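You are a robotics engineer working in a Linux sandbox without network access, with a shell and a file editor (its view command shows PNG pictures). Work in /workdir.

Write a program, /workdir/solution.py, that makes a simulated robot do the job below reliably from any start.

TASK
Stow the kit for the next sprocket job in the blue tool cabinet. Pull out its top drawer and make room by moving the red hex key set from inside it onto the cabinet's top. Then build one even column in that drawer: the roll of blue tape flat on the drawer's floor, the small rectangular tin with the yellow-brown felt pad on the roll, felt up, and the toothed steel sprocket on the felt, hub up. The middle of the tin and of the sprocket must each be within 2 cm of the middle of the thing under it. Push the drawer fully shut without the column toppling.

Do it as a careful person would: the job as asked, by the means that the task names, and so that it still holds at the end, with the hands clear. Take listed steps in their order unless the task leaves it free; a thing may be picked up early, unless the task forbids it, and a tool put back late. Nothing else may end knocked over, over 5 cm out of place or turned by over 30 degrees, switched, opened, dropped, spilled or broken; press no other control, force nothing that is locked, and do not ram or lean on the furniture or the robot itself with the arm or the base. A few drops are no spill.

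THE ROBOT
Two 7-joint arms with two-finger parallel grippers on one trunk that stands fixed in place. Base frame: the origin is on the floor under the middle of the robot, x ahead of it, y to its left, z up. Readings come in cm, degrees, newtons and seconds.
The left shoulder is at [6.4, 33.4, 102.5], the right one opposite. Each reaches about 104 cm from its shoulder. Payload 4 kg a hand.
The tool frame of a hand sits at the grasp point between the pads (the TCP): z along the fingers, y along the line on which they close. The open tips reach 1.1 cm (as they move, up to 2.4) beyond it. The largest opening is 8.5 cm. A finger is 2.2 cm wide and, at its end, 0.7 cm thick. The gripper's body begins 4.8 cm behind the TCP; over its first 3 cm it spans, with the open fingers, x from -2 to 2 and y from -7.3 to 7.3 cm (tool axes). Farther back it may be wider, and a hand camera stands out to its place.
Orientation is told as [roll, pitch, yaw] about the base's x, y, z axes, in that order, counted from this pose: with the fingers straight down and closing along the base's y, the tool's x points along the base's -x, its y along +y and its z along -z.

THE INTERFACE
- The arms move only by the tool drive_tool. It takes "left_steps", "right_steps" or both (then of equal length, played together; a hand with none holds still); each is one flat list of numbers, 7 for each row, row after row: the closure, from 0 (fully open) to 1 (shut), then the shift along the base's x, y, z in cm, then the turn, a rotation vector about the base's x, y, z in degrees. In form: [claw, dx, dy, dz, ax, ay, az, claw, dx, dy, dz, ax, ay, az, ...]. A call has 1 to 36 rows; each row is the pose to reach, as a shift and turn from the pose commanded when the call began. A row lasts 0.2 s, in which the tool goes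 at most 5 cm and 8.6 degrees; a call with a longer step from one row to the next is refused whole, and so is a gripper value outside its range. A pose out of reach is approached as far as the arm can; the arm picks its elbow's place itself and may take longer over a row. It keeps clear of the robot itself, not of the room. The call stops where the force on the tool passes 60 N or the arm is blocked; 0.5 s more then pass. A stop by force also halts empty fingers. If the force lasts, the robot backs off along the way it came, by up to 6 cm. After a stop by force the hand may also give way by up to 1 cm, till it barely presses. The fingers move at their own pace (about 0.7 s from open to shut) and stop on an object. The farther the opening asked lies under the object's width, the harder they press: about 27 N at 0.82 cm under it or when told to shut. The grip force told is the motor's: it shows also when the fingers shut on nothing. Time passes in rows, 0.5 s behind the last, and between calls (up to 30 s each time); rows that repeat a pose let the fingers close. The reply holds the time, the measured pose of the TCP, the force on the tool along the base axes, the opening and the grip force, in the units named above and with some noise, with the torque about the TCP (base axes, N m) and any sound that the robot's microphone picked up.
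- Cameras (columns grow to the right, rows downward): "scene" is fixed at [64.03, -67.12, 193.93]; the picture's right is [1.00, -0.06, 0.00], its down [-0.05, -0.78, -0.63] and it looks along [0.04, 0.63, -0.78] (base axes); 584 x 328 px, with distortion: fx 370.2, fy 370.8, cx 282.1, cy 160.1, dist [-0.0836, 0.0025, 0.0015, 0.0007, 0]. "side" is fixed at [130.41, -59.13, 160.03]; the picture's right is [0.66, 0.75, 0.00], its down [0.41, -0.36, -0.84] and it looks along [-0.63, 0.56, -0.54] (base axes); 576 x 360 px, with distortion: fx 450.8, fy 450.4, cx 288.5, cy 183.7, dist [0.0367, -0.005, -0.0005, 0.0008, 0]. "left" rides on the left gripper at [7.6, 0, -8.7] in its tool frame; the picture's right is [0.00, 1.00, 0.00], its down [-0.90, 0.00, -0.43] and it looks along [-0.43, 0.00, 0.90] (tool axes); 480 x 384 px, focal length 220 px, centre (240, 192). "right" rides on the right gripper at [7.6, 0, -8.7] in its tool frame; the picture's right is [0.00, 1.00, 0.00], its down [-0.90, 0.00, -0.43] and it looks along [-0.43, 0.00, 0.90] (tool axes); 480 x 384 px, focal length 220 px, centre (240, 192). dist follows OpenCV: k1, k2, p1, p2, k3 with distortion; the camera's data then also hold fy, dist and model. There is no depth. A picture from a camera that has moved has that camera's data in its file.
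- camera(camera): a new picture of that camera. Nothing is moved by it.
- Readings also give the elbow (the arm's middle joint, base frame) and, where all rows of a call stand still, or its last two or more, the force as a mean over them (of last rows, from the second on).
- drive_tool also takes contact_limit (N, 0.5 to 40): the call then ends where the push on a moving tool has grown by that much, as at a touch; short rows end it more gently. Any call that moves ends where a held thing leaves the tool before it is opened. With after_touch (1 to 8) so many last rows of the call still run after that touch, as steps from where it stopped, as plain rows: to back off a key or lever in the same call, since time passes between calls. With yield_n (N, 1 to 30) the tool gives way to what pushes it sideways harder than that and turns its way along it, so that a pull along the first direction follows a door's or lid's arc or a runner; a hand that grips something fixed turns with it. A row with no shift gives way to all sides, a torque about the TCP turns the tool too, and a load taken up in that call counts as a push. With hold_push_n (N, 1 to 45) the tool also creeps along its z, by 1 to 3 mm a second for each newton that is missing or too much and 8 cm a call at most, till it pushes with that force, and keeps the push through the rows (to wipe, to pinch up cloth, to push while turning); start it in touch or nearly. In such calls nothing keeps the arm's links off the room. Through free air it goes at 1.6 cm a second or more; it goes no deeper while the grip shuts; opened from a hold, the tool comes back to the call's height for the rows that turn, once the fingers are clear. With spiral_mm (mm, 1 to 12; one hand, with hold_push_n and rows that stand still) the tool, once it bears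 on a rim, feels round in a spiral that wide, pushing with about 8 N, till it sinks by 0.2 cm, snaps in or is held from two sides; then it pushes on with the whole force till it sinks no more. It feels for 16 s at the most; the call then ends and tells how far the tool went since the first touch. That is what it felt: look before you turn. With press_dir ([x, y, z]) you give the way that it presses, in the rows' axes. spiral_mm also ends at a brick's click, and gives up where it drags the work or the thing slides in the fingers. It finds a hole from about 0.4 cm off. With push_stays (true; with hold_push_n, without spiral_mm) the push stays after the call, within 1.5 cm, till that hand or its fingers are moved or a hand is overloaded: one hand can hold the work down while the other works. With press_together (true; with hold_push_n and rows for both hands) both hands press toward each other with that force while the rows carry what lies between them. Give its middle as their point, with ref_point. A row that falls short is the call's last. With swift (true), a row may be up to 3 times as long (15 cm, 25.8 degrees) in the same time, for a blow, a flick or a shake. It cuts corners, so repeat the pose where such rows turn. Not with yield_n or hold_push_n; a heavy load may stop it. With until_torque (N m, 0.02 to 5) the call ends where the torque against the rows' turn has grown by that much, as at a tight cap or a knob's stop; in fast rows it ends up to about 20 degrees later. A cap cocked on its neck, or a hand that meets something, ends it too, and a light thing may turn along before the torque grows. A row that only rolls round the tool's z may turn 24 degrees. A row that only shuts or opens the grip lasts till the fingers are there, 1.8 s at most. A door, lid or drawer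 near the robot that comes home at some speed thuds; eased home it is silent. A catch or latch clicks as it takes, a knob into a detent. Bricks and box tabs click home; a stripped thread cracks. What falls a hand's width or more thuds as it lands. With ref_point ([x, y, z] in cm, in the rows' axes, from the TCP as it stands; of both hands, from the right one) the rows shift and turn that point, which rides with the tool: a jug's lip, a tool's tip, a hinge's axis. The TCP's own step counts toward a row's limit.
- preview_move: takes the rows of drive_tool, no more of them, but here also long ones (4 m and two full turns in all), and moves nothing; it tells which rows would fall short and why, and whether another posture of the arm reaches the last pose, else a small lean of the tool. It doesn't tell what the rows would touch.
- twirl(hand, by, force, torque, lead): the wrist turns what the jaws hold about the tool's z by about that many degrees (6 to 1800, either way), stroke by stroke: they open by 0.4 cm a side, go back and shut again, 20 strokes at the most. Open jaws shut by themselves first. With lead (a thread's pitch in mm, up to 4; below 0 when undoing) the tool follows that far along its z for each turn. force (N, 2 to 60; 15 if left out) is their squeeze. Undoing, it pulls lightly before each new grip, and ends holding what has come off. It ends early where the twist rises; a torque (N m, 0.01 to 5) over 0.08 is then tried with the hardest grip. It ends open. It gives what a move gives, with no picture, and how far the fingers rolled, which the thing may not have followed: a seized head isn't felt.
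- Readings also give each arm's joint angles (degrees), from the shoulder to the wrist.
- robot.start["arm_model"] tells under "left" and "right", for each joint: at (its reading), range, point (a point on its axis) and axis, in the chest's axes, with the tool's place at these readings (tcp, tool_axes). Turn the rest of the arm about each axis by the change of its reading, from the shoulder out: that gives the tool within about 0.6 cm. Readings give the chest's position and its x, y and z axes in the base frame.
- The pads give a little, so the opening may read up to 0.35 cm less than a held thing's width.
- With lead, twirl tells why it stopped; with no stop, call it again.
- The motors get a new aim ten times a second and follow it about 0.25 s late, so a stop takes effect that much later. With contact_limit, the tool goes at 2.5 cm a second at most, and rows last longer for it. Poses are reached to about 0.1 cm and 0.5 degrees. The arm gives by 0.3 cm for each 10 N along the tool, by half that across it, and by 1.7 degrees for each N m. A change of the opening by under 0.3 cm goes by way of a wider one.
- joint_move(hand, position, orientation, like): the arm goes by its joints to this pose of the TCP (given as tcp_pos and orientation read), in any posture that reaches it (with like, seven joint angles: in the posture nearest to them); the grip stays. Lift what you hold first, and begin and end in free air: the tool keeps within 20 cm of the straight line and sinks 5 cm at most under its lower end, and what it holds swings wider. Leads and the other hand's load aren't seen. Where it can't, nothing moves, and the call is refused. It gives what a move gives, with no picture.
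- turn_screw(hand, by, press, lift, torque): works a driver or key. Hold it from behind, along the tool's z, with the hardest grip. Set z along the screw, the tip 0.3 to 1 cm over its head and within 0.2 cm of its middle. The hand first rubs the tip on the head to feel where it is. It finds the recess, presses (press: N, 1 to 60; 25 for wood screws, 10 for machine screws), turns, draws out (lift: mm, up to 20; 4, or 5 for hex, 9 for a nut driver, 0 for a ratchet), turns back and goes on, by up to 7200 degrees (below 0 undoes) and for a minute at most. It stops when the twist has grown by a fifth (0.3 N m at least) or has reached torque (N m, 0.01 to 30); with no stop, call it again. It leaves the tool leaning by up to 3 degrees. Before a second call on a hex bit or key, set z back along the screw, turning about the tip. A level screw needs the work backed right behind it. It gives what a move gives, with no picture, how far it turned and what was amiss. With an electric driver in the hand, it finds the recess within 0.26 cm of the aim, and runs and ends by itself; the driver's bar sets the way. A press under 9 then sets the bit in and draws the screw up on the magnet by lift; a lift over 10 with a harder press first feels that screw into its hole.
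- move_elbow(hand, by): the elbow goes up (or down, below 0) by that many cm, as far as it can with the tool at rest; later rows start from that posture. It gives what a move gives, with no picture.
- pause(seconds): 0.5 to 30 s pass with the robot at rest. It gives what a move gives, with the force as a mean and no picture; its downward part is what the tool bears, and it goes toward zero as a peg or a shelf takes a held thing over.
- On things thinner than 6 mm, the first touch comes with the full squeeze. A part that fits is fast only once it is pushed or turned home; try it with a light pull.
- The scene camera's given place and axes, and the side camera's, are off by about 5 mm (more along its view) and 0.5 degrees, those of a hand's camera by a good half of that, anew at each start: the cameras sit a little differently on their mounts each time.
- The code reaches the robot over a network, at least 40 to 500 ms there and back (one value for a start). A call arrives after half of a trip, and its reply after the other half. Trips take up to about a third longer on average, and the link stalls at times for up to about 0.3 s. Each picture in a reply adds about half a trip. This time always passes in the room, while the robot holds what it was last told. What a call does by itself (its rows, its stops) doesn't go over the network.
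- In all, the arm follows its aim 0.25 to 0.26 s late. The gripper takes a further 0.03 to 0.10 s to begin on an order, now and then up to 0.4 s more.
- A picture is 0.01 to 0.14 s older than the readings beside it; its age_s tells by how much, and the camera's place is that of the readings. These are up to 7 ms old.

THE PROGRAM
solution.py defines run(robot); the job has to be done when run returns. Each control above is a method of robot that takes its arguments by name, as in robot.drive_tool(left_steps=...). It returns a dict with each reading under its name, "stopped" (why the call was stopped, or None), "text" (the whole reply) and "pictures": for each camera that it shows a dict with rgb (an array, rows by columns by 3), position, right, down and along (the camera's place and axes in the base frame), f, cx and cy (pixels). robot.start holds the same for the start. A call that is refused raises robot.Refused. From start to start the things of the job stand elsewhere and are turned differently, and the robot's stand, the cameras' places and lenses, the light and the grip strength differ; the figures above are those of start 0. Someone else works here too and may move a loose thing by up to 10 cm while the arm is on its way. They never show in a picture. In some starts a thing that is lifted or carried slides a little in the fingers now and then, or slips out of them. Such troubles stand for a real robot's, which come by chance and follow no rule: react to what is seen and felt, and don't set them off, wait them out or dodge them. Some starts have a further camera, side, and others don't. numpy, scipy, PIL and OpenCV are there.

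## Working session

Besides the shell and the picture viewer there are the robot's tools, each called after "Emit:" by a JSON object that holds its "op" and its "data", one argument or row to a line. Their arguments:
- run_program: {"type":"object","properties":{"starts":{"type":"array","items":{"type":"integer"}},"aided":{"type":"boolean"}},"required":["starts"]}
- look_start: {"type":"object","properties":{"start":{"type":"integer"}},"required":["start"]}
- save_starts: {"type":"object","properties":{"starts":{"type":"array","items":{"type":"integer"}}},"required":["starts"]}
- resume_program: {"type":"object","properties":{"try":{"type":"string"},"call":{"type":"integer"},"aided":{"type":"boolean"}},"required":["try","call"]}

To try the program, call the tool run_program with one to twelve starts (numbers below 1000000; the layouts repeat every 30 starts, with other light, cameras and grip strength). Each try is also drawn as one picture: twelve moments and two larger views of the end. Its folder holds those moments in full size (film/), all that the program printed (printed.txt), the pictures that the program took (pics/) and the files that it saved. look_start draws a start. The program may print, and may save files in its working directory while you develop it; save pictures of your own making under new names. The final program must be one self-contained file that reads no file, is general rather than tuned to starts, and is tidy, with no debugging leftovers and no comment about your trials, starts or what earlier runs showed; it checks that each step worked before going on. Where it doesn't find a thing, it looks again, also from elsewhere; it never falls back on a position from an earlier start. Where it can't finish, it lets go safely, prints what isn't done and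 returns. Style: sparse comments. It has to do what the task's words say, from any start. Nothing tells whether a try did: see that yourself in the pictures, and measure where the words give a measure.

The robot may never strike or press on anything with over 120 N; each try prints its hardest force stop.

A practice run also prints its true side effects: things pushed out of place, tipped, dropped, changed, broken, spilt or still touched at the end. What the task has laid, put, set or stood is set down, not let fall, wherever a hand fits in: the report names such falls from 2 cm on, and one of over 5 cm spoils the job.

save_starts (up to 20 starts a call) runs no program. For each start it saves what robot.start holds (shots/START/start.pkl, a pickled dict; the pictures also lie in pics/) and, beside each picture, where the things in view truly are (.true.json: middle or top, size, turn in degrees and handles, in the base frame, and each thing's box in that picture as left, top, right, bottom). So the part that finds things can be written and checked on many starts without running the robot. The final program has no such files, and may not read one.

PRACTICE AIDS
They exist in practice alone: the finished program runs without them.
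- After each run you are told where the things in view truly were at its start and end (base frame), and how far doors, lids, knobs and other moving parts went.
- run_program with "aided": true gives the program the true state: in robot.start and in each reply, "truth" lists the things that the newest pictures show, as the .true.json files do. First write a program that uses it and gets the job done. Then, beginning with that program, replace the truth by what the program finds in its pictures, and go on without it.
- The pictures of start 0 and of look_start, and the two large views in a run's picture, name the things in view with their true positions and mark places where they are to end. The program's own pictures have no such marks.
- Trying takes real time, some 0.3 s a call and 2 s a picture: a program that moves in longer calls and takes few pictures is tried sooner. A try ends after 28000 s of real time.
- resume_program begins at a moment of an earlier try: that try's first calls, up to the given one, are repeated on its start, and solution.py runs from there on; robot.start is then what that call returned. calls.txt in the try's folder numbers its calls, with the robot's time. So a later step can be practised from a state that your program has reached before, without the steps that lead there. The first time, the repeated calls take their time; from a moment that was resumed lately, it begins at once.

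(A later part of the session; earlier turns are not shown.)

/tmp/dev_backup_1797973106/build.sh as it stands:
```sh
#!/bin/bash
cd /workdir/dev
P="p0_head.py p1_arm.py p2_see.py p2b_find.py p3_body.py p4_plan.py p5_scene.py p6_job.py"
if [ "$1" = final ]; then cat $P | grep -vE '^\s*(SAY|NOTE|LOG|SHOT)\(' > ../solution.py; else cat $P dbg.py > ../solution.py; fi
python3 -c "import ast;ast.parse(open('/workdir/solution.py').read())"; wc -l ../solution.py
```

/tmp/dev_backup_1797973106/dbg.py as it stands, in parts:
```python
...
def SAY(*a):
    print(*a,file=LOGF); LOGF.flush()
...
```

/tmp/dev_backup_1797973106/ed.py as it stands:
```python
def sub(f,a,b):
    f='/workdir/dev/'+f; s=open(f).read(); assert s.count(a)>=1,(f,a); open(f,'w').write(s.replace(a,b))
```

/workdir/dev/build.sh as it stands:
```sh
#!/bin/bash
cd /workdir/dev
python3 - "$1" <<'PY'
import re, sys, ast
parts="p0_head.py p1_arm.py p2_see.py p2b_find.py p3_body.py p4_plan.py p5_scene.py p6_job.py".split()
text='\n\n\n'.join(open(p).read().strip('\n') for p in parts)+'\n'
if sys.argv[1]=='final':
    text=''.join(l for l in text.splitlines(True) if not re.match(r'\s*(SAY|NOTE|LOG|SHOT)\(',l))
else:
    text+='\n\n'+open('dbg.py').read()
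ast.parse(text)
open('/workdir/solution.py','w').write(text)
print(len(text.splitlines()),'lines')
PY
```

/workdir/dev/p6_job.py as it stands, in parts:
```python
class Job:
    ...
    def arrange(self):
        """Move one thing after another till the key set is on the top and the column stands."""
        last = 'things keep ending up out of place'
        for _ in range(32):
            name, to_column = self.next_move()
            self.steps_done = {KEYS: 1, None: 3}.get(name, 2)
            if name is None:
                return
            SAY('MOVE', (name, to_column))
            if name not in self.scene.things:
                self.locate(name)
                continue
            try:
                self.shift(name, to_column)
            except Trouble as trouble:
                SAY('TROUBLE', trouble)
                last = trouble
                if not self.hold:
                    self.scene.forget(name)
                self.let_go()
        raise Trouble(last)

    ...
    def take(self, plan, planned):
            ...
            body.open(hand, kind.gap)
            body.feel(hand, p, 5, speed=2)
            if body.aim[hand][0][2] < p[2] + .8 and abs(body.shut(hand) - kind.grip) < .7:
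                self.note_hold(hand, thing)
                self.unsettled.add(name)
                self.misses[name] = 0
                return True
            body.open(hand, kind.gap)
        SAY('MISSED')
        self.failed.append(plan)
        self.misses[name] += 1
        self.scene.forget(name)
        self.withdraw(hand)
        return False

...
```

Emit:
{"op": "run_program", "data": {
  "starts": [120,121,122,123,124,125,126,127,128,129],
  "aided": false
}}

```text
start 120: the program ran to its end; ended at 342 s after 134 calls; force stops 0; side effects: none; picture: runs/015_start120/film.png
truly, at the start (base frame, cm): top tool cabinet drawer middle [70.8, 7.2, 87.2], slid to 0.0 (shut 0.0, open 37.5); tool cabinet top top [77.8, 14.1, 96.0], turned -45.0 degrees; masking tape middle [75.4, 25.2, 97.2], turned 123.0 degrees; oiled felt pad middle [78.2, 3.1, 96.9], turned -10.0 degrees; timing sprocket middle [63.4, 37.5, 97.2], turned 63.0 degrees
truly, at the end (base frame, cm): top tool cabinet drawer middle [70.8, 7.2, 87.2], slid to -0.0 (shut 0.0, open 37.5); hex key set middle [54.2, 20.7, 97.4], turned -177.0 degrees; tool cabinet top top [77.8, 14.1, 96.0], turned -45.0 degrees; masking tape middle [64.5, 20.7, 86.5], turned 121.0 degrees; oiled felt pad middle [64.5, 20.8, 88.7], turned 10.0 degrees; timing sprocket middle [64.6, 20.8, 90.8], turned 67.0 degrees
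truly, parts that move: top tool cabinet drawer slides from 0 (shut) to 375 (open) mm: 0 at the start, 0 to 357.6 on the way, -0 at the end; second tool cabinet drawer slides from 0 (shut) to 375 (open) mm: 0 at the start, 0 to 0 on the way, 0 at the end; third tool cabinet drawer slides from 0 (shut) to 375 (open) mm: 0 at the start, 0 to 0 on the way, 0 at the end; fourth tool cabinet drawer slides from 0 (shut) to 375 (open) mm: 0 at the start, 0 to 0 on the way, 0 at the end

start 121: the program ran to its end; ended at 384 s after 133 calls; force stops 0; side effects: none; picture: runs/015_start121/film.png
truly, at the start (base frame, cm): top tool cabinet drawer middle [56.7, -21.3, 87.2], slid to 0.0 (shut 0.0, open 37.5); tool cabinet top top [63.6, -28.3, 96.0], turned -135.0 degrees; masking tape middle [47.5, -35.8, 97.2], turned -148.0 degrees; oiled felt pad middle [69.2, -18.5, 96.9], turned -140.0 degrees; timing sprocket middle [56.6, -15.5, 97.2], turned -15.0 degrees; socket middle [52.5, -48.2, 97.4], turned -135.0 degrees; second tool cabinet drawer middle [56.7, -21.3, 77.9], slid to 0.0 (shut 0.0, open 37.5)
truly, at the end (base frame, cm): top tool cabinet drawer middle [56.7, -21.3, 87.2], slid to -0.0 (shut 0.0, open 37.5); hex key set middle [58.8, -27.2, 97.4], turned 76.0 degrees; tool cabinet top top [63.6, -28.3, 96.0], turned -135.0 degrees; masking tape middle [60.2, -24.8, 86.5], turned -148.0 degrees; oiled felt pad middle [60.4, -24.7, 88.7], turned -141.0 degrees; timing sprocket middle [60.6, -24.6, 90.8], turned -15.0 degrees
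truly, parts that move: top tool cabinet drawer slides from 0 (shut) to 375 (open) mm: 0 at the start, 0 to 359.1 on the way, -0 at the end; second tool cabinet drawer slides from 0 (shut) to 375 (open) mm: 0 at the start, 0 to 0 on the way, 0 at the end; third tool cabinet drawer slides from 0 (shut) to 375 (open) mm: 0 at the start, 0 to 0 on the way, 0 at the end; fourth tool cabinet drawer slides from 0 (shut) to 375 (open) mm: 0 at the start, 0 to 0 on the way, 0 at the end

start 122: the program ran to its end; ended at 357 s after 149 calls; force stops 0; side effects: none; picture: runs/015_start122/film.png
truly, at the start (base frame, cm): top tool cabinet drawer middle [63.7, -21.3, 87.2], slid to 0.0 (shut 0.0, open 37.5); tool cabinet top top [70.7, -28.3, 96.0], turned -135.0 degrees; masking tape middle [59.8, -35.1, 97.2], turned 43.0 degrees; oiled felt pad middle [63.0, -21.1, 96.9], turned 117.0 degrees; timing sprocket middle [67.6, -8.5, 97.2], turned 21.0 degrees; socket middle [57.8, -46.4, 97.4], turned -135.0 degrees
truly, at the end (base frame, cm): top tool cabinet drawer middle [63.7, -21.3, 87.2], slid to -0.0 (shut 0.0, open 37.5); hex key set middle [45.8, -36.4, 97.4], turned 54.0 degrees; tool cabinet top top [70.7, -28.3, 96.0], turned -135.0 degrees; masking tape middle [64.3, -27.9, 86.5], turned 45.0 degrees; oiled felt pad middle [64.4, -27.9, 88.7], turned 128.0 degrees; timing sprocket middle [64.4, -27.8, 90.8], turned 22.0 degrees
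truly, parts that move: top tool cabinet drawer slides from 0 (shut) to 375 (open) mm: 0 at the start, 0 to 358 on the way, -0 at the end; second tool cabinet drawer slides from 0 (shut) to 375 (open) mm: 0 at the start, 0 to 0 on the way, 0 at the end; third tool cabinet drawer slides from 0 (shut) to 375 (open) mm: 0 at the start, 0 to 0 on the way, 0 at the end; fourth tool cabinet drawer slides from 0 (shut) to 375 (open) mm: 0 at the start, 0 to 0 on the way, 0 at the end

start 123: the program ran to its end; ended at 349 s after 136 calls; force stops 0; side effects: none; picture: runs/015_start123/film.png
truly, at the start (base frame, cm): top tool cabinet drawer middle [56.7, -21.3, 87.2], slid to 0.0 (shut 0.0, open 37.5); tool cabinet top top [63.6, -28.3, 96.0], turned -135.0 degrees; masking tape middle [43.6, -29.3, 97.2], turned -133.0 degrees; oiled felt pad middle [72.7, -34.8, 96.9], turned -132.0 degrees; timing sprocket middle [56.2, -11.5, 97.2], turned -16.0 degrees; socket middle [62.2, -58.0, 97.4], turned -135.0 degrees
truly, at the end (base frame, cm): top tool cabinet drawer middle [56.7, -21.3, 87.2], slid to -0.0 (shut 0.0, open 37.5); hex key set middle [58.6, -27.7, 97.4], turned 15.0 degrees; tool cabinet top top [63.6, -28.3, 96.0], turned -135.0 degrees; masking tape middle [60.3, -24.9, 86.5], turned -133.0 degrees; oiled felt pad middle [60.3, -24.8, 88.7], turned -131.0 degrees; timing sprocket middle [59.9, -24.6, 90.8], turned -16.0 degrees
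truly, parts that move: top tool cabinet drawer slides from 0 (shut) to 375 (open) mm: 0 at the start, 0 to 360.2 on the way, -0 at the end; second tool cabinet drawer slides from 0 (shut) to 375 (open) mm: 0 at the start, 0 to 0 on the way, 0 at the end; third tool cabinet drawer slides from 0 (shut) to 375 (open) mm: 0 at the start, 0 to 0 on the way, 0 at the end; fourth tool cabinet drawer slides from 0 (shut) to 375 (open) mm: 0 at the start, 0 to 0 on the way, 0 at the end

start 124: the program ran to its end; ended at 354 s after 146 calls; force stops 0; side effects: none; picture: runs/015_start124/film.png
truly, at the start (base frame, cm): top tool cabinet drawer middle [53.1, -17.8, 87.2], slid to 0.0 (shut 0.0, open 37.5); tool cabinet top top [60.1, -24.7, 96.0], turned -135.0 degrees; masking tape middle [56.8, -35.7, 97.2], turned -156.0 degrees; oiled felt pad middle [38.6, -33.2, 96.9], turned 140.0 degrees; timing sprocket middle [69.2, -23.5, 97.2], turned -147.0 degrees; socket middle [47.3, -51.7, 97.4], turned -135.0 degrees; second tool cabinet drawer middle [53.1, -17.8, 77.9], slid to 0.0 (shut 0.0, open 37.5)
truly, at the end (base frame, cm): top tool cabinet drawer middle [53.1, -17.8, 87.2], slid to -0.0 (shut 0.0, open 37.5); hex key set middle [52.2, -15.9, 97.4], turned 50.0 degrees; tool cabinet top top [60.1, -24.7, 96.0], turned -135.0 degrees; masking tape middle [55.7, -20.5, 86.5], turned -155.0 degrees; oiled felt pad middle [55.6, -20.5, 88.7], turned 140.0 degrees; timing sprocket middle [55.5, -20.4, 90.8], turned -158.0 degrees
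truly, parts that move: top tool cabinet drawer slides from 0 (shut) to 375 (open) mm: 0 at the start, 0 to 329.4 on the way, -0 at the end; second tool cabinet drawer slides from 0 (shut) to 375 (open) mm: 0 at the start, 0 to 0 on the way, 0 at the end; third tool cabinet drawer slides from 0 (shut) to 375 (open) mm: 0 at the start, 0 to 0 on the way, 0 at the end; fourth tool cabinet drawer slides from 0 (shut) to 375 (open) mm: 0 at the start, 0 to 0 on the way, 0 at the end

start 125: the program ran to its end; ended at 337 s after 134 calls; force stops 0; side effects: none; picture: runs/015_start125/film.png
truly, at the start (base frame, cm): top tool cabinet drawer middle [56.7, -21.3, 87.2], slid to 0.0 (shut 0.0, open 37.5); tool cabinet top top [63.6, -28.3, 96.0], turned -135.0 degrees; masking tape middle [45.7, -24.7, 97.2], turned -42.0 degrees; oiled felt pad middle [57.3, -34.4, 96.9], turned 4.0 degrees; timing sprocket middle [73.3, 2.4, 97.2], turned 21.0 degrees
truly, at the end (base frame, cm): top tool cabinet drawer middle [56.7, -21.3, 87.2], slid to -0.0 (shut 0.0, open 37.5); hex key set middle [38.7, -36.5, 97.4], turned 68.0 degrees; tool cabinet top top [63.6, -28.3, 96.0], turned -135.0 degrees; masking tape middle [60.2, -24.6, 86.5], turned -41.0 degrees; oiled felt pad middle [60.1, -24.7, 88.7], turned 4.0 degrees; timing sprocket middle [60.2, -24.8, 90.8], turned 1.0 degrees
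truly, parts that move: top tool cabinet drawer slides from 0 (shut) to 375 (open) mm: 0 at the start, 0 to 358.3 on the way, -0 at the end; second tool cabinet drawer slides from 0 (shut) to 375 (open) mm: 0 at the start, 0 to 0 on the way, 0 at the end; third tool cabinet drawer slides from 0 (shut) to 375 (open) mm: 0 at the start, 0 to 0 on the way, 0 at the end; fourth tool cabinet drawer slides from 0 (shut) to 375 (open) mm: 0 at the start, 0 to 0 on the way, 0 at the end

start 126: the program ran to its end; ended at 373 s after 159 calls; force stops 0; side effects: none; picture: runs/015_start126/film.png
truly, at the start (base frame, cm): top tool cabinet drawer middle [63.7, 21.3, 87.2], slid to 0.0 (shut 0.0, open 37.5); tool cabinet top top [70.7, 28.3, 96.0], turned -45.0 degrees; masking tape middle [83.2, 10.1, 97.2], turned -135.0 degrees; oiled felt pad middle [59.5, 34.6, 96.9], turned 160.0 degrees; timing sprocket middle [46.8, 28.3, 97.2], turned -52.0 degrees
truly, at the end (base frame, cm): top tool cabinet drawer middle [63.7, 21.3, 87.2], slid to -0.0 (shut 0.0, open 37.5); hex key set middle [61.3, 20.4, 97.4], turned 180.0 degrees; tool cabinet top top [70.7, 28.3, 96.0], turned -45.0 degrees; masking tape middle [64.3, 27.4, 86.5], turned -115.0 degrees; oiled felt pad middle [64.5, 27.3, 88.7], turned 158.0 degrees; timing sprocket middle [64.3, 27.2, 90.8], turned -49.0 degrees
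truly, parts that move: top tool cabinet drawer slides from 0 (shut) to 375 (open) mm: 0 at the start, 0 to 356.6 on the way, -0 at the end; second tool cabinet drawer slides from 0 (shut) to 375 (open) mm: 0 at the start, 0 to 0 on the way, 0 at the end; third tool cabinet drawer slides from 0 (shut) to 375 (open) mm: 0 at the start, 0 to 0 on the way, 0 at the end; fourth tool cabinet drawer slides from 0 (shut) to 375 (open) mm: 0 at the start, 0 to 0 on the way, 0 at the end

start 127: the program ran to its end; ended at 337 s after 136 calls; force stops 0; side effects: none; picture: runs/015_start127/film.png
truly, at the start (base frame, cm): top tool cabinet drawer middle [60.2, -17.8, 87.2], slid to 0.0 (shut 0.0, open 37.5); tool cabinet top top [67.2, -24.7, 96.0], turned -135.0 degrees; masking tape middle [55.6, -32.0, 97.2], turned 117.0 degrees; oiled felt pad middle [65.4, -7.3, 96.9], turned -65.0 degrees; timing sprocket middle [85.6, -10.5, 97.2], turned -29.0 degrees; socket middle [63.8, -42.3, 97.4], turned -135.0 degrees
truly, at the end (base frame, cm): top tool cabinet drawer middle [60.2, -17.8, 87.2], slid to -0.0 (shut 0.0, open 37.5); hex key set middle [56.6, -18.8, 97.4], turned 61.0 degrees; tool cabinet top top [67.2, -24.7, 96.0], turned -135.0 degrees; masking tape middle [60.9, -24.3, 86.5], turned 118.0 degrees; oiled felt pad middle [60.8, -24.3, 88.7], turned -105.0 degrees; timing sprocket middle [60.8, -24.2, 90.8], turned -29.0 degrees
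truly, parts that move: top tool cabinet drawer slides from 0 (shut) to 375 (open) mm: 0 at the start, 0 to 357 on the way, -0 at the end; second tool cabinet drawer slides from 0 (shut) to 375 (open) mm: 0 at the start, 0 to 0 on the way, 0 at the end; third tool cabinet drawer slides from 0 (shut) to 375 (open) mm: 0 at the start, 0 to 0 on the way, 0 at the end; fourth tool cabinet drawer slides from 0 (shut) to 375 (open) mm: 0 at the start, 0 to 0 on the way, 0 at the end

start 128: the program ran to its end; ended at 381 s after 159 calls; force stops 0; side effects: none; picture: runs/015_start128/film.png
truly, at the start (base frame, cm): top tool cabinet drawer middle [60.2, -24.8, 87.2], slid to 0.0 (shut 0.0, open 37.5); tool cabinet top top [67.2, -31.8, 96.0], turned -135.0 degrees; masking tape middle [45.5, -48.6, 97.2], turned -22.0 degrees; oiled felt pad middle [73.3, -25.0, 96.9], turned -36.0 degrees; timing sprocket middle [75.0, -3.1, 97.2], turned -26.0 degrees; socket middle [61.7, -51.4, 97.4], turned -135.0 degrees; second tool cabinet drawer middle [60.2, -24.8, 77.9], slid to 0.0 (shut 0.0, open 37.5)
truly, at the end (base frame, cm): top tool cabinet drawer middle [60.2, -24.8, 87.2], slid to -0.0 (shut 0.0, open 37.5); hex key set middle [57.3, -26.3, 97.8], turned 125.0 degrees; tool cabinet top top [67.2, -31.8, 96.0], turned -135.0 degrees; masking tape middle [65.3, -27.2, 86.5], turned -22.0 degrees; oiled felt pad middle [65.3, -27.4, 88.7], turned -36.0 degrees; timing sprocket middle [65.4, -27.4, 90.8], turned -26.0 degrees
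truly, parts that move: top tool cabinet drawer slides from 0 (shut) to 375 (open) mm: 0 at the start, 0 to 359.1 on the way, -0 at the end; second tool cabinet drawer slides from 0 (shut) to 375 (open) mm: 0 at the start, 0 to 0 on the way, 0 at the end; third tool cabinet drawer slides from 0 (shut) to 375 (open) mm: 0 at the start, 0 to 0 on the way, 0 at the end; fourth tool cabinet drawer slides from 0 (shut) to 375 (open) mm: 0 at the start, 0 to 0 on the way, 0 at the end

start 129: the program ran to its end; ended at 449 s after 172 calls; force stops 0; side effects: none; picture: runs/015_start129/film.png
truly, at the start (base frame, cm): top tool cabinet drawer middle [70.1, 10.0, 87.2], slid to 0.0 (shut 0.0, open 37.5); tool cabinet top top [80.0, 10.0, 96.0], turned -90.0 degrees; masking tape middle [90.8, -6.0, 97.2], turned -1.0 degrees; oiled felt pad middle [71.4, -13.3, 96.9], turned -155.0 degrees; timing sprocket middle [77.7, 20.3, 97.2], turned -147.0 degrees
truly, at the end (base frame, cm): top tool cabinet drawer middle [70.1, 10.0, 87.2], slid to -0.0 (shut 0.0, open 37.5); hex key set middle [68.0, 10.9, 97.4], turned -30.0 degrees; tool cabinet top top [80.0, 10.0, 96.0], turned -90.0 degrees; masking tape middle [75.4, 0.2, 86.5], turned 78.0 degrees; oiled felt pad middle [75.5, 0.3, 88.7], turned -155.0 degrees; timing sprocket middle [75.5, 0.4, 90.8], turned -144.0 degrees
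truly, parts that move: top tool cabinet drawer slides from 0 (shut) to 375 (open) mm: 0 at the start, 0 to 359.6 on the way, -0 at the end; second tool cabinet drawer slides from 0 (shut) to 375 (open) mm: 0 at the start, 0 to 0 on the way, 0 at the end; third tool cabinet drawer slides from 0 (shut) to 375 (open) mm: 0 at the start, 0 to 0 on the way, 0 at the end; fourth tool cabinet drawer slides from 0 (shut) to 375 (open) mm: 0 at the start, 0 to 0 on the way, 0 at the end
```

```bash
cd /workdir && ls runs/015_start128 && for d in runs/015_*; do echo "== $d: printed: [$(cat $d/printed.txt)]"; done; head -c 1500 runs/015_start128/calls.txt; echo; grep -il 'slip\|left the\|thud' runs/015_*/calls.txt
```

```text
calls.txt
film
film.png
pics
printed.txt
solution.py
== runs/015_start120: printed: []
== runs/015_start121: printed: []
== runs/015_start122: printed: []
== runs/015_start123: printed: []
== runs/015_start124: printed: []
== runs/015_start125: printed: []
== runs/015_start126: printed: []
== runs/015_start127: printed: []
== runs/015_start128: printed: []
== runs/015_start129: printed: []
1 9.3 s joint_move
2 15.6 s joint_move
3 15.7 s camera
4 21.8 s joint_move
5 26.8 s joint_move
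6 26.9 s camera
7 35.7 s joint_move
8 44.8 s joint_move
9 46.2 s drive_tool
10 48.6 s drive_tool
11 51.4 s drive_tool
12 54.0 s drive_tool
13 56.4 s drive_tool
14 58.1 s drive_tool
15 60.7 s drive_tool
16 62.1 s drive_tool
17 64.6 s drive_tool
18 74.8 s joint_move
19 80.5 s joint_move
20 81.7 s drive_tool
21 83.7 s drive_tool
22 85.9 s drive_tool
23 87.7 s drive_tool
24 94.3 s drive_tool
25 95.9 s drive_tool
26 97.3 s drive_tool
27 100.0 s drive_tool
28 108.1 s joint_move
29 115.0 s joint_move
30 116.2 s drive_tool
31 116.3 s camera
32 126.3 s joint_move
33 132.4 s joint_move
34 133.7 s drive_tool
35 135.4 s drive_tool
36 135.6 s camera
37 137.4 s drive_tool
38 137.5 s camera
39 138.7 s drive_tool
40 139.9 s drive_tool
41 142.5 s drive_tool
42 144.3 s drive_tool
43 147.6 s drive_tool
44 150.8 s drive_tool
45 152.0 s drive_tool
46 153.6 s drive_tool
47 155.2 s drive_tool
48 156.4 s drive_tool
49 158.0 s drive_tool
50 158.1 s camera
51 166.6 s joint_move
52 166.7 s camera
53 174.7 s joint_move
54 176.3 s drive_tool
55 176.4 s camera
56 178.2 s drive_tool
57 178.3 s camera
58 180.2 s drive_tool
59 183.3 s drive_tool
60 184.2 s joint_move
61 185.8 s drive_tool
62 185.9 s camera
63 187.8 s drive_tool
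64 187.9 s camera
65 189.1 s drive_tool
66 190.3 s drive_tool
67 192.9 s drive_tool
68 194.7 s drive_tool
69 197.9 s drive_tool
70 203.6 s drive_tool
71 203.7 s camera
72 205.7 s drive_tool
```

View /workdir/runs/015_start128/film.png

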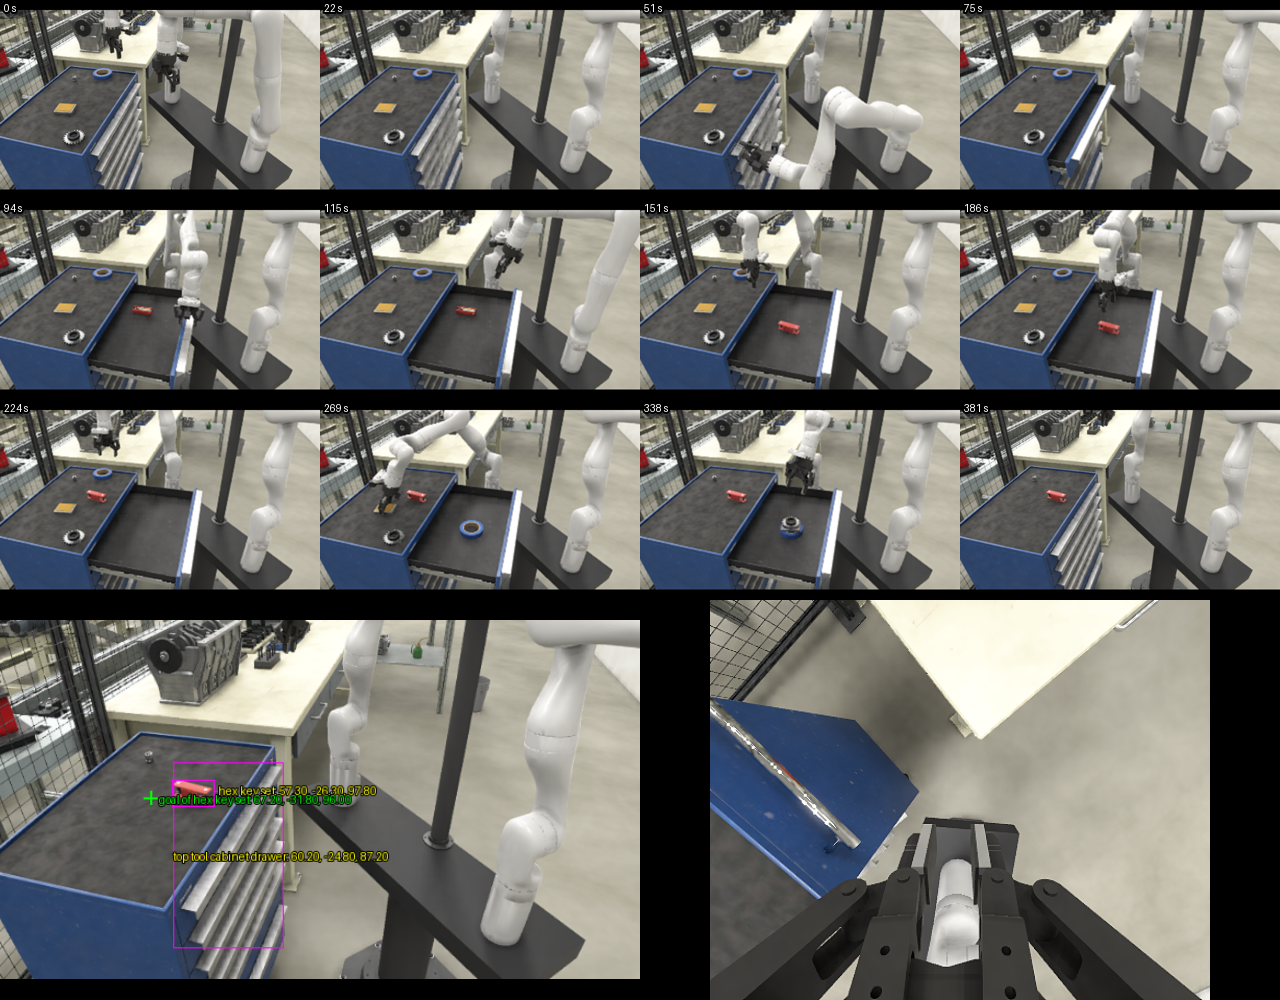

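View /workdir/runs/015_start129/film.png

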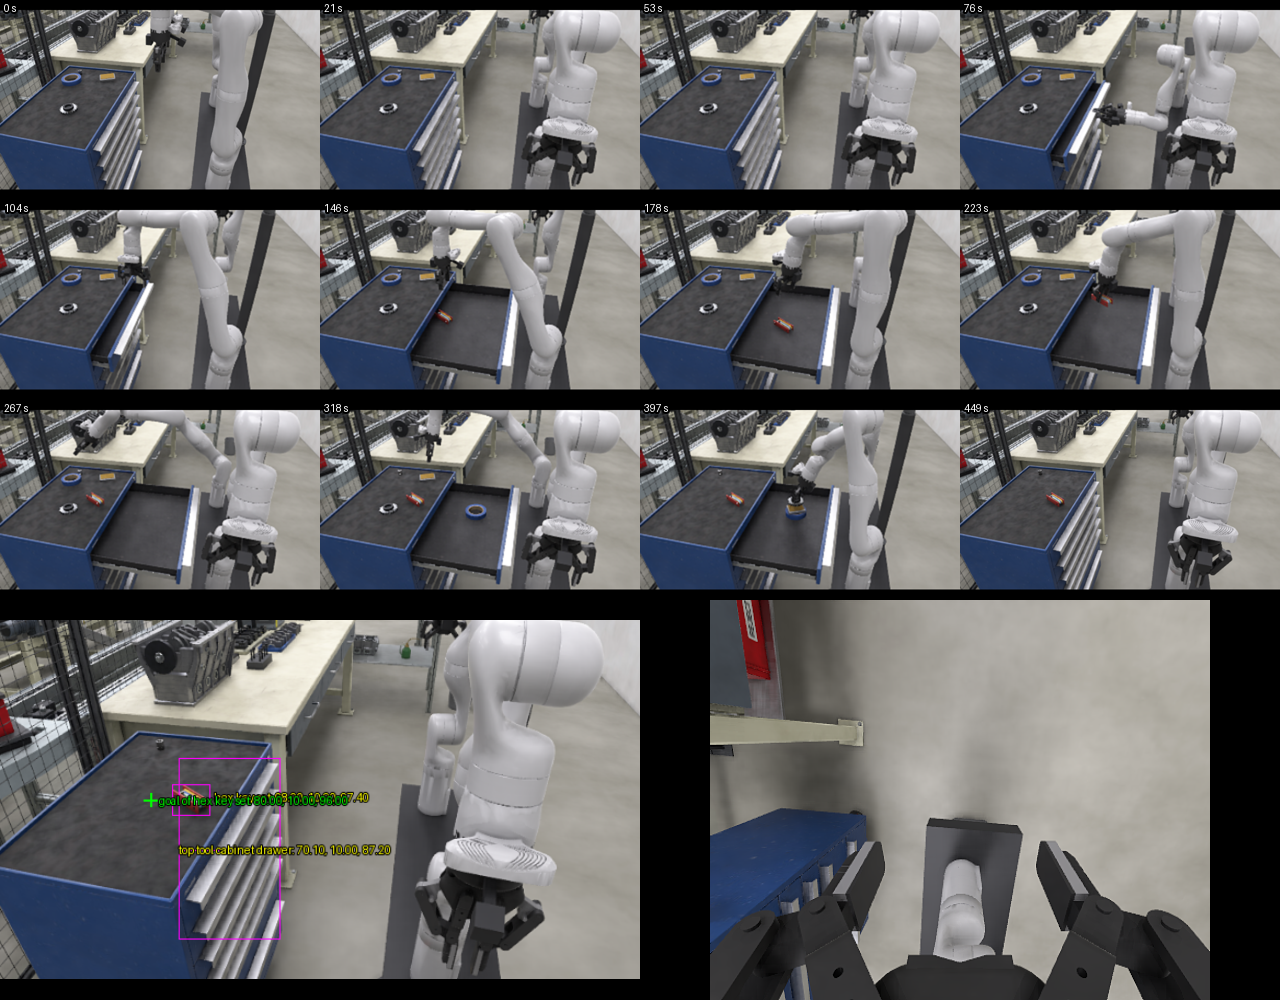

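View /workdir/runs/015_start126/film.png

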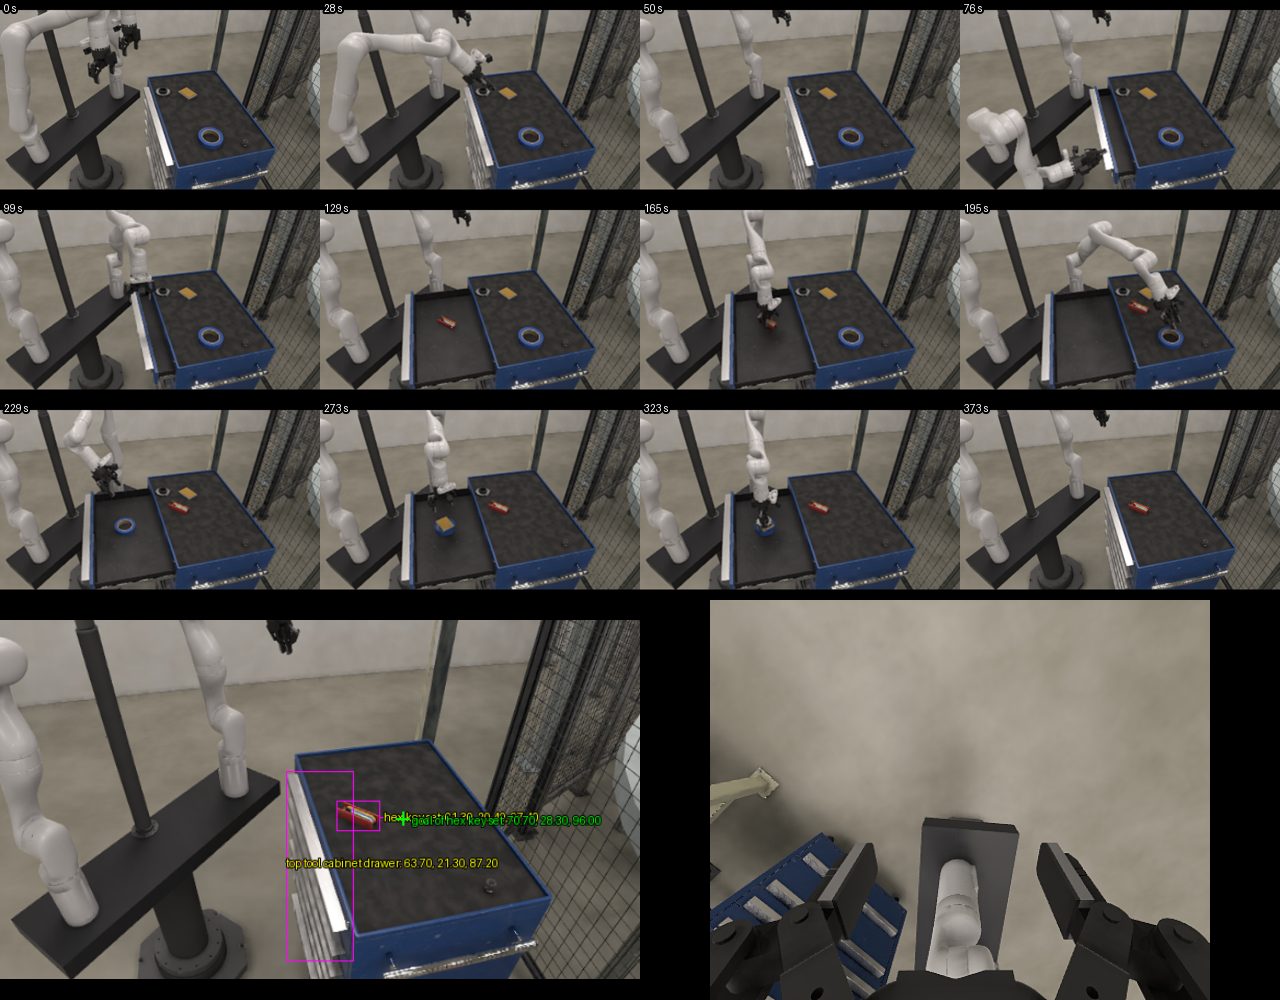

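```bash
cd /workdir/dev && cat > /tmp/tidy2.py <<'EOF'
import sys; sys.path.insert(0,'/workdir/dev')
from ed import sub
sub('p6_job.py', """                SAY('TROUBLE', trouble)
""", """                SAY('TROUBLE', trouble)
                print(f'Trying again: {trouble}.')
""")
sub('p6_job.py', """        SAY('MISSED')
""", """        SAY('MISSED')
        print(f'Trying again: the {name} was not gripped.')
""")
EOF
python3 /tmp/tidy2.py && ./build.sh final && python3 /tmp/lint.py && grep -n 'print(' ../solution.py; cp ../solution.py /workdir/dev/final_v2.py
```

```text
1502 lines
attr never read yellow
attr never read red
1306:                print(f'Trying again: {trouble}.')
1383:        print(f'Trying again: the {name} was not gripped.')
1494:        print(f'Stopped: {trouble}.')
1495:        print('Not done:', '; '.join(STEPS[job.steps_done:]))
1502:        print(f'The hands may not be clear: {trouble}.')
```

Emit:
{"op": "run_program", "data": {
  "starts": [130,131,132,133,134,135,136,137,138,139],
  "aided": false
}}

```text
start 130: the program ran to its end; ended at 345 s after 136 calls; force stops 0; side effects: none; picture: runs/016_start130/film.png
truly, at the start (base frame, cm): top tool cabinet drawer middle [60.2, -17.8, 87.2], slid to 0.0 (shut 0.0, open 37.5); tool cabinet top top [67.2, -24.7, 96.0], turned -135.0 degrees; masking tape middle [47.1, -41.0, 97.2], turned -109.0 degrees; oiled felt pad middle [71.9, -13.8, 96.9], turned -13.0 degrees; timing sprocket middle [70.1, 3.1, 97.2], turned 150.0 degrees
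truly, at the end (base frame, cm): top tool cabinet drawer middle [60.2, -17.8, 87.2], slid to -0.0 (shut 0.0, open 37.5); hex key set middle [49.4, -25.6, 97.4], turned 179.0 degrees; tool cabinet top top [67.2, -24.7, 96.0], turned -135.0 degrees; masking tape middle [61.0, -24.2, 86.5], turned -109.0 degrees; oiled felt pad middle [61.1, -24.2, 88.7], turned -13.0 degrees; timing sprocket middle [61.3, -24.3, 90.8], turned 170.0 degrees
truly, parts that move: top tool cabinet drawer slides from 0 (shut) to 375 (open) mm: 0 at the start, 0 to 358.1 on the way, -0 at the end; second tool cabinet drawer slides from 0 (shut) to 375 (open) mm: 0 at the start, 0 to 0 on the way, 0 at the end; third tool cabinet drawer slides from 0 (shut) to 375 (open) mm: 0 at the start, 0 to 0 on the way, 0 at the end; fourth tool cabinet drawer slides from 0 (shut) to 375 (open) mm: 0 at the start, 0 to 0 on the way, 0 at the end

start 131: the program ran to its end; ended at 381 s after 164 calls; force stops 0; side effects: none; picture: runs/016_start131/film.png
truly, at the start (base frame, cm): top tool cabinet drawer middle [53.1, -17.8, 87.2], slid to 0.0 (shut 0.0, open 37.5); tool cabinet top top [60.1, -24.7, 96.0], turned -135.0 degrees; masking tape middle [40.7, -35.1, 97.2], turned -106.0 degrees; oiled felt pad middle [60.2, -41.9, 96.9], turned -13.0 degrees; timing sprocket middle [62.6, -5.1, 97.2], turned 84.0 degrees; socket middle [59.1, -54.9, 97.4], turned -135.0 degrees; second tool cabinet drawer middle [53.1, -17.8, 77.9], slid to 0.0 (shut 0.0, open 37.5)
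truly, at the end (base frame, cm): top tool cabinet drawer middle [53.1, -17.8, 87.2], slid to -0.0 (shut 0.0, open 37.5); hex key set middle [49.4, -18.6, 97.4], turned -133.0 degrees; tool cabinet top top [60.1, -24.7, 96.0], turned -135.0 degrees; masking tape middle [55.8, -20.1, 86.5], turned -106.0 degrees; oiled felt pad middle [55.8, -20.1, 88.7], turned -13.0 degrees; timing sprocket middle [55.6, -19.9, 90.8], turned 82.0 degrees
truly, parts that move: top tool cabinet drawer slides from 0 (shut) to 375 (open) mm: 0 at the start, 0 to 328.8 on the way, -0 at the end; second tool cabinet drawer slides from 0 (shut) to 375 (open) mm: 0 at the start, 0 to 0 on the way, 0 at the end; third tool cabinet drawer slides from 0 (shut) to 375 (open) mm: 0 at the start, 0 to 0 on the way, 0 at the end; fourth tool cabinet drawer slides from 0 (shut) to 375 (open) mm: 0 at the start, 0 to 0 on the way, 0 at the end
Trying again: the sprocket did not arrive (stopped in row 15 (right hand): the held thing left the tool; the commanded pose is now the measured one).

start 132: the program ran to its end; ended at 329 s after 135 calls; force stops 0; side effects: none; picture: runs/016_start132/film.png
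truly, at the start (base frame, cm): top tool cabinet drawer middle [56.7, -21.3, 87.2], slid to 0.0 (shut 0.0, open 37.5); tool cabinet top top [63.6, -28.3, 96.0], turned -135.0 degrees; masking tape middle [48.4, -41.8, 97.2], turned 20.0 degrees; oiled felt pad middle [65.8, -45.4, 96.9], turned 69.0 degrees; timing sprocket middle [81.9, -8.3, 97.2], turned -166.0 degrees
truly, at the end (base frame, cm): top tool cabinet drawer middle [56.7, -21.3, 87.2], slid to -0.0 (shut 0.0, open 37.5); hex key set middle [54.4, -20.7, 97.4], turned -168.0 degrees; tool cabinet top top [63.6, -28.3, 96.0], turned -135.0 degrees; masking tape middle [60.2, -24.8, 86.5], turned 20.0 degrees; oiled felt pad middle [60.2, -24.9, 88.7], turned 69.0 degrees; timing sprocket middle [60.2, -24.9, 90.8], turned -165.0 degrees
truly, parts that move: top tool cabinet drawer slides from 0 (shut) to 375 (open) mm: 0 at the start, 0 to 358 on the way, -0 at the end; second tool cabinet drawer slides from 0 (shut) to 375 (open) mm: 0 at the start, 0 to 0 on the way, 0 at the end; third tool cabinet drawer slides from 0 (shut) to 375 (open) mm: 0 at the start, 0 to 0 on the way, 0 at the end; fourth tool cabinet drawer slides from 0 (shut) to 375 (open) mm: 0 at the start, 0 to 0 on the way, 0 at the end

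start 133: the program ran to its end; ended at 375 s after 143 calls; force stops 0; side effects: none; picture: runs/016_start133/film.png
truly, at the start (base frame, cm): top tool cabinet drawer middle [53.1, -17.8, 87.2], slid to 0.0 (shut 0.0, open 37.5); tool cabinet top top [60.1, -24.7, 96.0], turned -135.0 degrees; masking tape middle [44.0, -40.2, 97.2], turned -146.0 degrees; oiled felt pad middle [76.5, -25.2, 96.9], turned -56.0 degrees; timing sprocket middle [67.8, -17.3, 97.2], turned 45.0 degrees; socket middle [57.8, -41.2, 97.4], turned -135.0 degrees
truly, at the end (base frame, cm): top tool cabinet drawer middle [53.1, -17.8, 87.2], slid to -0.0 (shut 0.0, open 37.5); hex key set middle [56.6, -11.5, 97.4], turned -141.0 degrees; tool cabinet top top [60.1, -24.7, 96.0], turned -135.0 degrees; masking tape middle [55.5, -20.2, 86.5], turned -148.0 degrees; oiled felt pad middle [55.5, -20.1, 88.7], turned -16.0 degrees; timing sprocket middle [55.8, -20.2, 90.8], turned 51.0 degrees
truly, parts that move: top tool cabinet drawer slides from 0 (shut) to 375 (open) mm: 0 at the start, 0 to 329.4 on the way, -0 at the end; second tool cabinet drawer slides from 0 (shut) to 375 (open) mm: 0 at the start, 0 to 0 on the way, 0 at the end; third tool cabinet drawer slides from 0 (shut) to 375 (open) mm: 0 at the start, 0 to 0 on the way, 0 at the end; fourth tool cabinet drawer slides from 0 (shut) to 375 (open) mm: 0 at the start, 0 to 0 on the way, 0 at the end

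start 134: the program ran to its end; ended at 297 s after 132 calls; force stops 0; side effects: none; picture: runs/016_start134/film.png
truly, at the start (base frame, cm): top tool cabinet drawer middle [56.7, -28.4, 87.2], slid to 0.0 (shut 0.0, open 37.5); tool cabinet top top [63.6, -35.3, 96.0], turned -135.0 degrees; masking tape middle [48.7, -57.9, 97.2], turned -92.0 degrees; oiled felt pad middle [64.1, -43.6, 96.9], turned -16.0 degrees; timing sprocket middle [68.3, -22.2, 97.2], turned 157.0 degrees; socket middle [59.6, -53.5, 97.4], turned -135.0 degrees; second tool cabinet drawer middle [56.7, -28.4, 77.9], slid to 0.0 (shut 0.0, open 37.5)
truly, at the end (base frame, cm): top tool cabinet drawer middle [56.7, -28.4, 87.2], slid to -0.0 (shut 0.0, open 37.5); hex key set middle [53.1, -29.2, 97.4], turned 50.0 degrees; tool cabinet top top [63.6, -35.3, 96.0], turned -135.0 degrees; masking tape middle [64.6, -27.6, 86.5], turned -93.0 degrees; oiled felt pad middle [64.9, -27.9, 88.7], turned -16.0 degrees; timing sprocket middle [64.8, -27.8, 90.8], turned 157.0 degrees
truly, parts that move: top tool cabinet drawer slides from 0 (shut) to 375 (open) mm: 0 at the start, 0 to 358.7 on the way, -0 at the end; second tool cabinet drawer slides from 0 (shut) to 375 (open) mm: 0 at the start, 0 to 0 on the way, 0 at the end; third tool cabinet drawer slides from 0 (shut) to 375 (open) mm: 0 at the start, 0 to 0 on the way, 0 at the end; fourth tool cabinet drawer slides from 0 (shut) to 375 (open) mm: 0 at the start, 0 to 0 on the way, 0 at the end

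start 135: the program ran to its end; ended at 371 s after 136 calls; force stops 0; side effects: none; picture: runs/016_start135/film.png
truly, at the start (base frame, cm): top tool cabinet drawer middle [60.2, -17.8, 87.2], slid to 0.0 (shut 0.0, open 37.5); tool cabinet top top [67.2, -24.7, 96.0], turned -135.0 degrees; masking tape middle [44.3, -37.0, 97.2], turned -30.0 degrees; oiled felt pad middle [61.7, -36.8, 96.9], turned -54.0 degrees; timing sprocket middle [67.2, -0.2, 97.2], turned -136.0 degrees; socket middle [55.9, -50.2, 97.4], turned -135.0 degrees; second tool cabinet drawer middle [60.2, -17.8, 77.9], slid to 0.0 (shut 0.0, open 37.5)
truly, at the end (base frame, cm): top tool cabinet drawer middle [60.2, -17.8, 87.2], slid to -0.0 (shut 0.0, open 37.5); hex key set middle [53.6, -21.3, 97.4], turned 157.0 degrees; tool cabinet top top [67.2, -24.7, 96.0], turned -135.0 degrees; masking tape middle [60.8, -23.8, 86.5], turned -29.0 degrees; oiled felt pad middle [61.1, -23.8, 88.7], turned -54.0 degrees; timing sprocket middle [61.1, -23.7, 90.8], turned -148.0 degrees
truly, parts that move: top tool cabinet drawer slides from 0 (shut) to 375 (open) mm: 0 at the start, 0 to 358.4 on the way, -0 at the end; second tool cabinet drawer slides from 0 (shut) to 375 (open) mm: 0 at the start, 0 to 0 on the way, 0 at the end; third tool cabinet drawer slides from 0 (shut) to 375 (open) mm: 0 at the start, 0 to 0 on the way, 0 at the end; fourth tool cabinet drawer slides from 0 (shut) to 375 (open) mm: 0 at the start, 0 to 0 on the way, 0 at the end

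start 136: the program ran to its end; ended at 307 s after 144 calls; force stops 0; side effects: none; picture: runs/016_start136/film.png
truly, at the start (base frame, cm): top tool cabinet drawer middle [56.7, -28.4, 87.2], slid to 0.0 (shut 0.0, open 37.5); tool cabinet top top [63.6, -35.3, 96.0], turned -135.0 degrees; masking tape middle [57.7, -51.0, 97.2], turned 52.0 degrees; oiled felt pad middle [37.6, -44.9, 96.9], turned -156.0 degrees; timing sprocket middle [61.7, -26.6, 97.2], turned 134.0 degrees; socket middle [48.1, -65.0, 97.4], turned -135.0 degrees
truly, at the end (base frame, cm): top tool cabinet drawer middle [56.7, -28.4, 87.2], slid to -0.0 (shut 0.0, open 37.5); hex key set middle [48.8, -33.2, 97.4], turned 65.0 degrees; tool cabinet top top [63.6, -35.3, 96.0], turned -135.0 degrees; masking tape middle [64.6, -27.6, 86.5], turned 55.0 degrees; oiled felt pad middle [65.0, -27.6, 88.7], turned -143.0 degrees; timing sprocket middle [64.8, -27.5, 90.8], turned 134.0 degrees
truly, parts that move: top tool cabinet drawer slides from 0 (shut) to 375 (open) mm: 0 at the start, 0 to 359.2 on the way, -0 at the end; second tool cabinet drawer slides from 0 (shut) to 375 (open) mm: 0 at the start, 0 to 0 on the way, 0 at the end; third tool cabinet drawer slides from 0 (shut) to 375 (open) mm: 0 at the start, 0 to 0 on the way, 0 at the end; fourth tool cabinet drawer slides from 0 (shut) to 375 (open) mm: 0 at the start, 0 to 0 on the way, 0 at the end
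Trying again: the felt tin did not arrive (stopped in row 17 (right hand): the held thing left the tool; the commanded pose is now the measured one).

start 137: the program ran to its end; ended at 374 s after 163 calls; force stops 0; side effects: none; picture: runs/016_start137/film.png
truly, at the start (base frame, cm): top tool cabinet drawer middle [56.7, -21.3, 87.2], slid to 0.0 (shut 0.0, open 37.5); tool cabinet top top [63.6, -28.3, 96.0], turned -135.0 degrees; masking tape middle [44.3, -39.8, 97.2], turned -35.0 degrees; oiled felt pad middle [56.2, -17.7, 96.9], turned -174.0 degrees; timing sprocket middle [74.0, -15.3, 97.2], turned -105.0 degrees; socket middle [58.2, -47.9, 97.4], turned -135.0 degrees; second tool cabinet drawer middle [56.7, -21.3, 77.9], slid to 0.0 (shut 0.0, open 37.5)
truly, at the end (base frame, cm): top tool cabinet drawer middle [56.7, -21.3, 87.2], slid to -0.0 (shut 0.0, open 37.5); hex key set middle [60.2, -34.5, 97.4], turned 1.0 degrees; tool cabinet top top [63.6, -28.3, 96.0], turned -135.0 degrees; masking tape middle [60.3, -24.8, 86.5], turned -33.0 degrees; oiled felt pad middle [60.4, -24.8, 88.7], turned -174.0 degrees; timing sprocket middle [60.6, -24.8, 90.8], turned -112.0 degrees
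truly, parts that move: top tool cabinet drawer slides from 0 (shut) to 375 (open) mm: 0 at the start, 0 to 359.1 on the way, -0 at the end; second tool cabinet drawer slides from 0 (shut) to 375 (open) mm: 0 at the start, 0 to 0 on the way, 0 at the end
Trying again: the tape roll did not arrive (stopped in row 10 (right hand): the held thing left the tool; the commanded pose is now the measured one).

start 138: the program ran to its end; ended at 329 s after 135 calls; force stops 0; side effects: none; picture: runs/016_start138/film.png
truly, at the start (base frame, cm): top tool cabinet drawer middle [56.7, -21.3, 87.2], slid to 0.0 (shut 0.0, open 37.5); tool cabinet top top [63.6, -28.3, 96.0], turned -135.0 degrees; masking tape middle [67.8, -45.3, 97.2], turned 134.0 degrees; oiled felt pad middle [76.8, -14.4, 96.9], turned -14.0 degrees; timing sprocket middle [57.1, -12.9, 97.2], turned 9.0 degrees; socket middle [58.7, -54.4, 97.4], turned -135.0 degrees; second tool cabinet drawer middle [56.7, -21.3, 77.9], slid to 0.0 (shut 0.0, open 37.5)
truly, at the end (base frame, cm): top tool cabinet drawer middle [56.7, -21.3, 87.2], slid to -0.0 (shut 0.0, open 37.5); hex key set middle [44.7, -30.4, 97.4], turned 12.0 degrees; tool cabinet top top [63.6, -28.3, 96.0], turned -135.0 degrees; masking tape middle [60.4, -25.2, 86.5], turned 130.0 degrees; oiled felt pad middle [60.4, -25.4, 88.7], turned -14.0 degrees; timing sprocket middle [60.4, -26.0, 90.8], turned 23.0 degrees
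truly, parts that move: top tool cabinet drawer slides from 0 (shut) to 375 (open) mm: 0 at the start, 0 to 360 on the way, -0 at the end; second tool cabinet drawer slides from 0 (shut) to 375 (open) mm: 0 at the start, 0 to 0 on the way, 0 at the end; third tool cabinet drawer slides from 0 (shut) to 375 (open) mm: 0 at the start, 0 to 0 on the way, 0 at the end; fourth tool cabinet drawer slides from 0 (shut) to 375 (open) mm: 0 at the start, 0 to 0 on the way, 0 at the end

start 139: the program ran to its end; ended at 368 s after 133 calls; force stops 0; side effects: none; picture: runs/016_start139/film.png
truly, at the start (base frame, cm): top tool cabinet drawer middle [53.1, -17.8, 87.2], slid to 0.0 (shut 0.0, open 37.5); tool cabinet top top [60.1, -24.7, 96.0], turned -135.0 degrees; masking tape middle [59.7, -28.0, 97.2], turned 118.0 degrees; oiled felt pad middle [38.7, -32.9, 96.9], turned 35.0 degrees; timing sprocket middle [68.2, -3.7, 97.2], turned 36.0 degrees; socket middle [48.0, -51.0, 97.4], turned -135.0 degrees; second tool cabinet drawer middle [53.1, -17.8, 77.9], slid to 0.0 (shut 0.0, open 37.5)
truly, at the end (base frame, cm): top tool cabinet drawer middle [53.1, -17.8, 87.2], slid to -0.0 (shut 0.0, open 37.5); hex key set middle [52.6, -15.3, 97.4], turned -177.0 degrees; tool cabinet top top [60.1, -24.7, 96.0], turned -135.0 degrees; masking tape middle [55.9, -19.9, 86.5], turned 120.0 degrees; oiled felt pad middle [56.0, -19.8, 88.7], turned 35.0 degrees; timing sprocket middle [56.0, -19.9, 90.8], turned 35.0 degrees
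truly, parts that move: top tool cabinet drawer slides from 0 (shut) to 375 (open) mm: 0 at the start, 0 to 328.7 on the way, -0 at the end; second tool cabinet drawer slides from 0 (shut) to 375 (open) mm: 0 at the start, 0 to 0 on the way, 0 at the end; third tool cabinet drawer slides from 0 (shut) to 375 (open) mm: 0 at the start, 0 to 0 on the way, 0 at the end; fourth tool cabinet drawer slides from 0 (shut) to 375 (open) mm: 0 at the start, 0 to 0 on the way, 0 at the end
```

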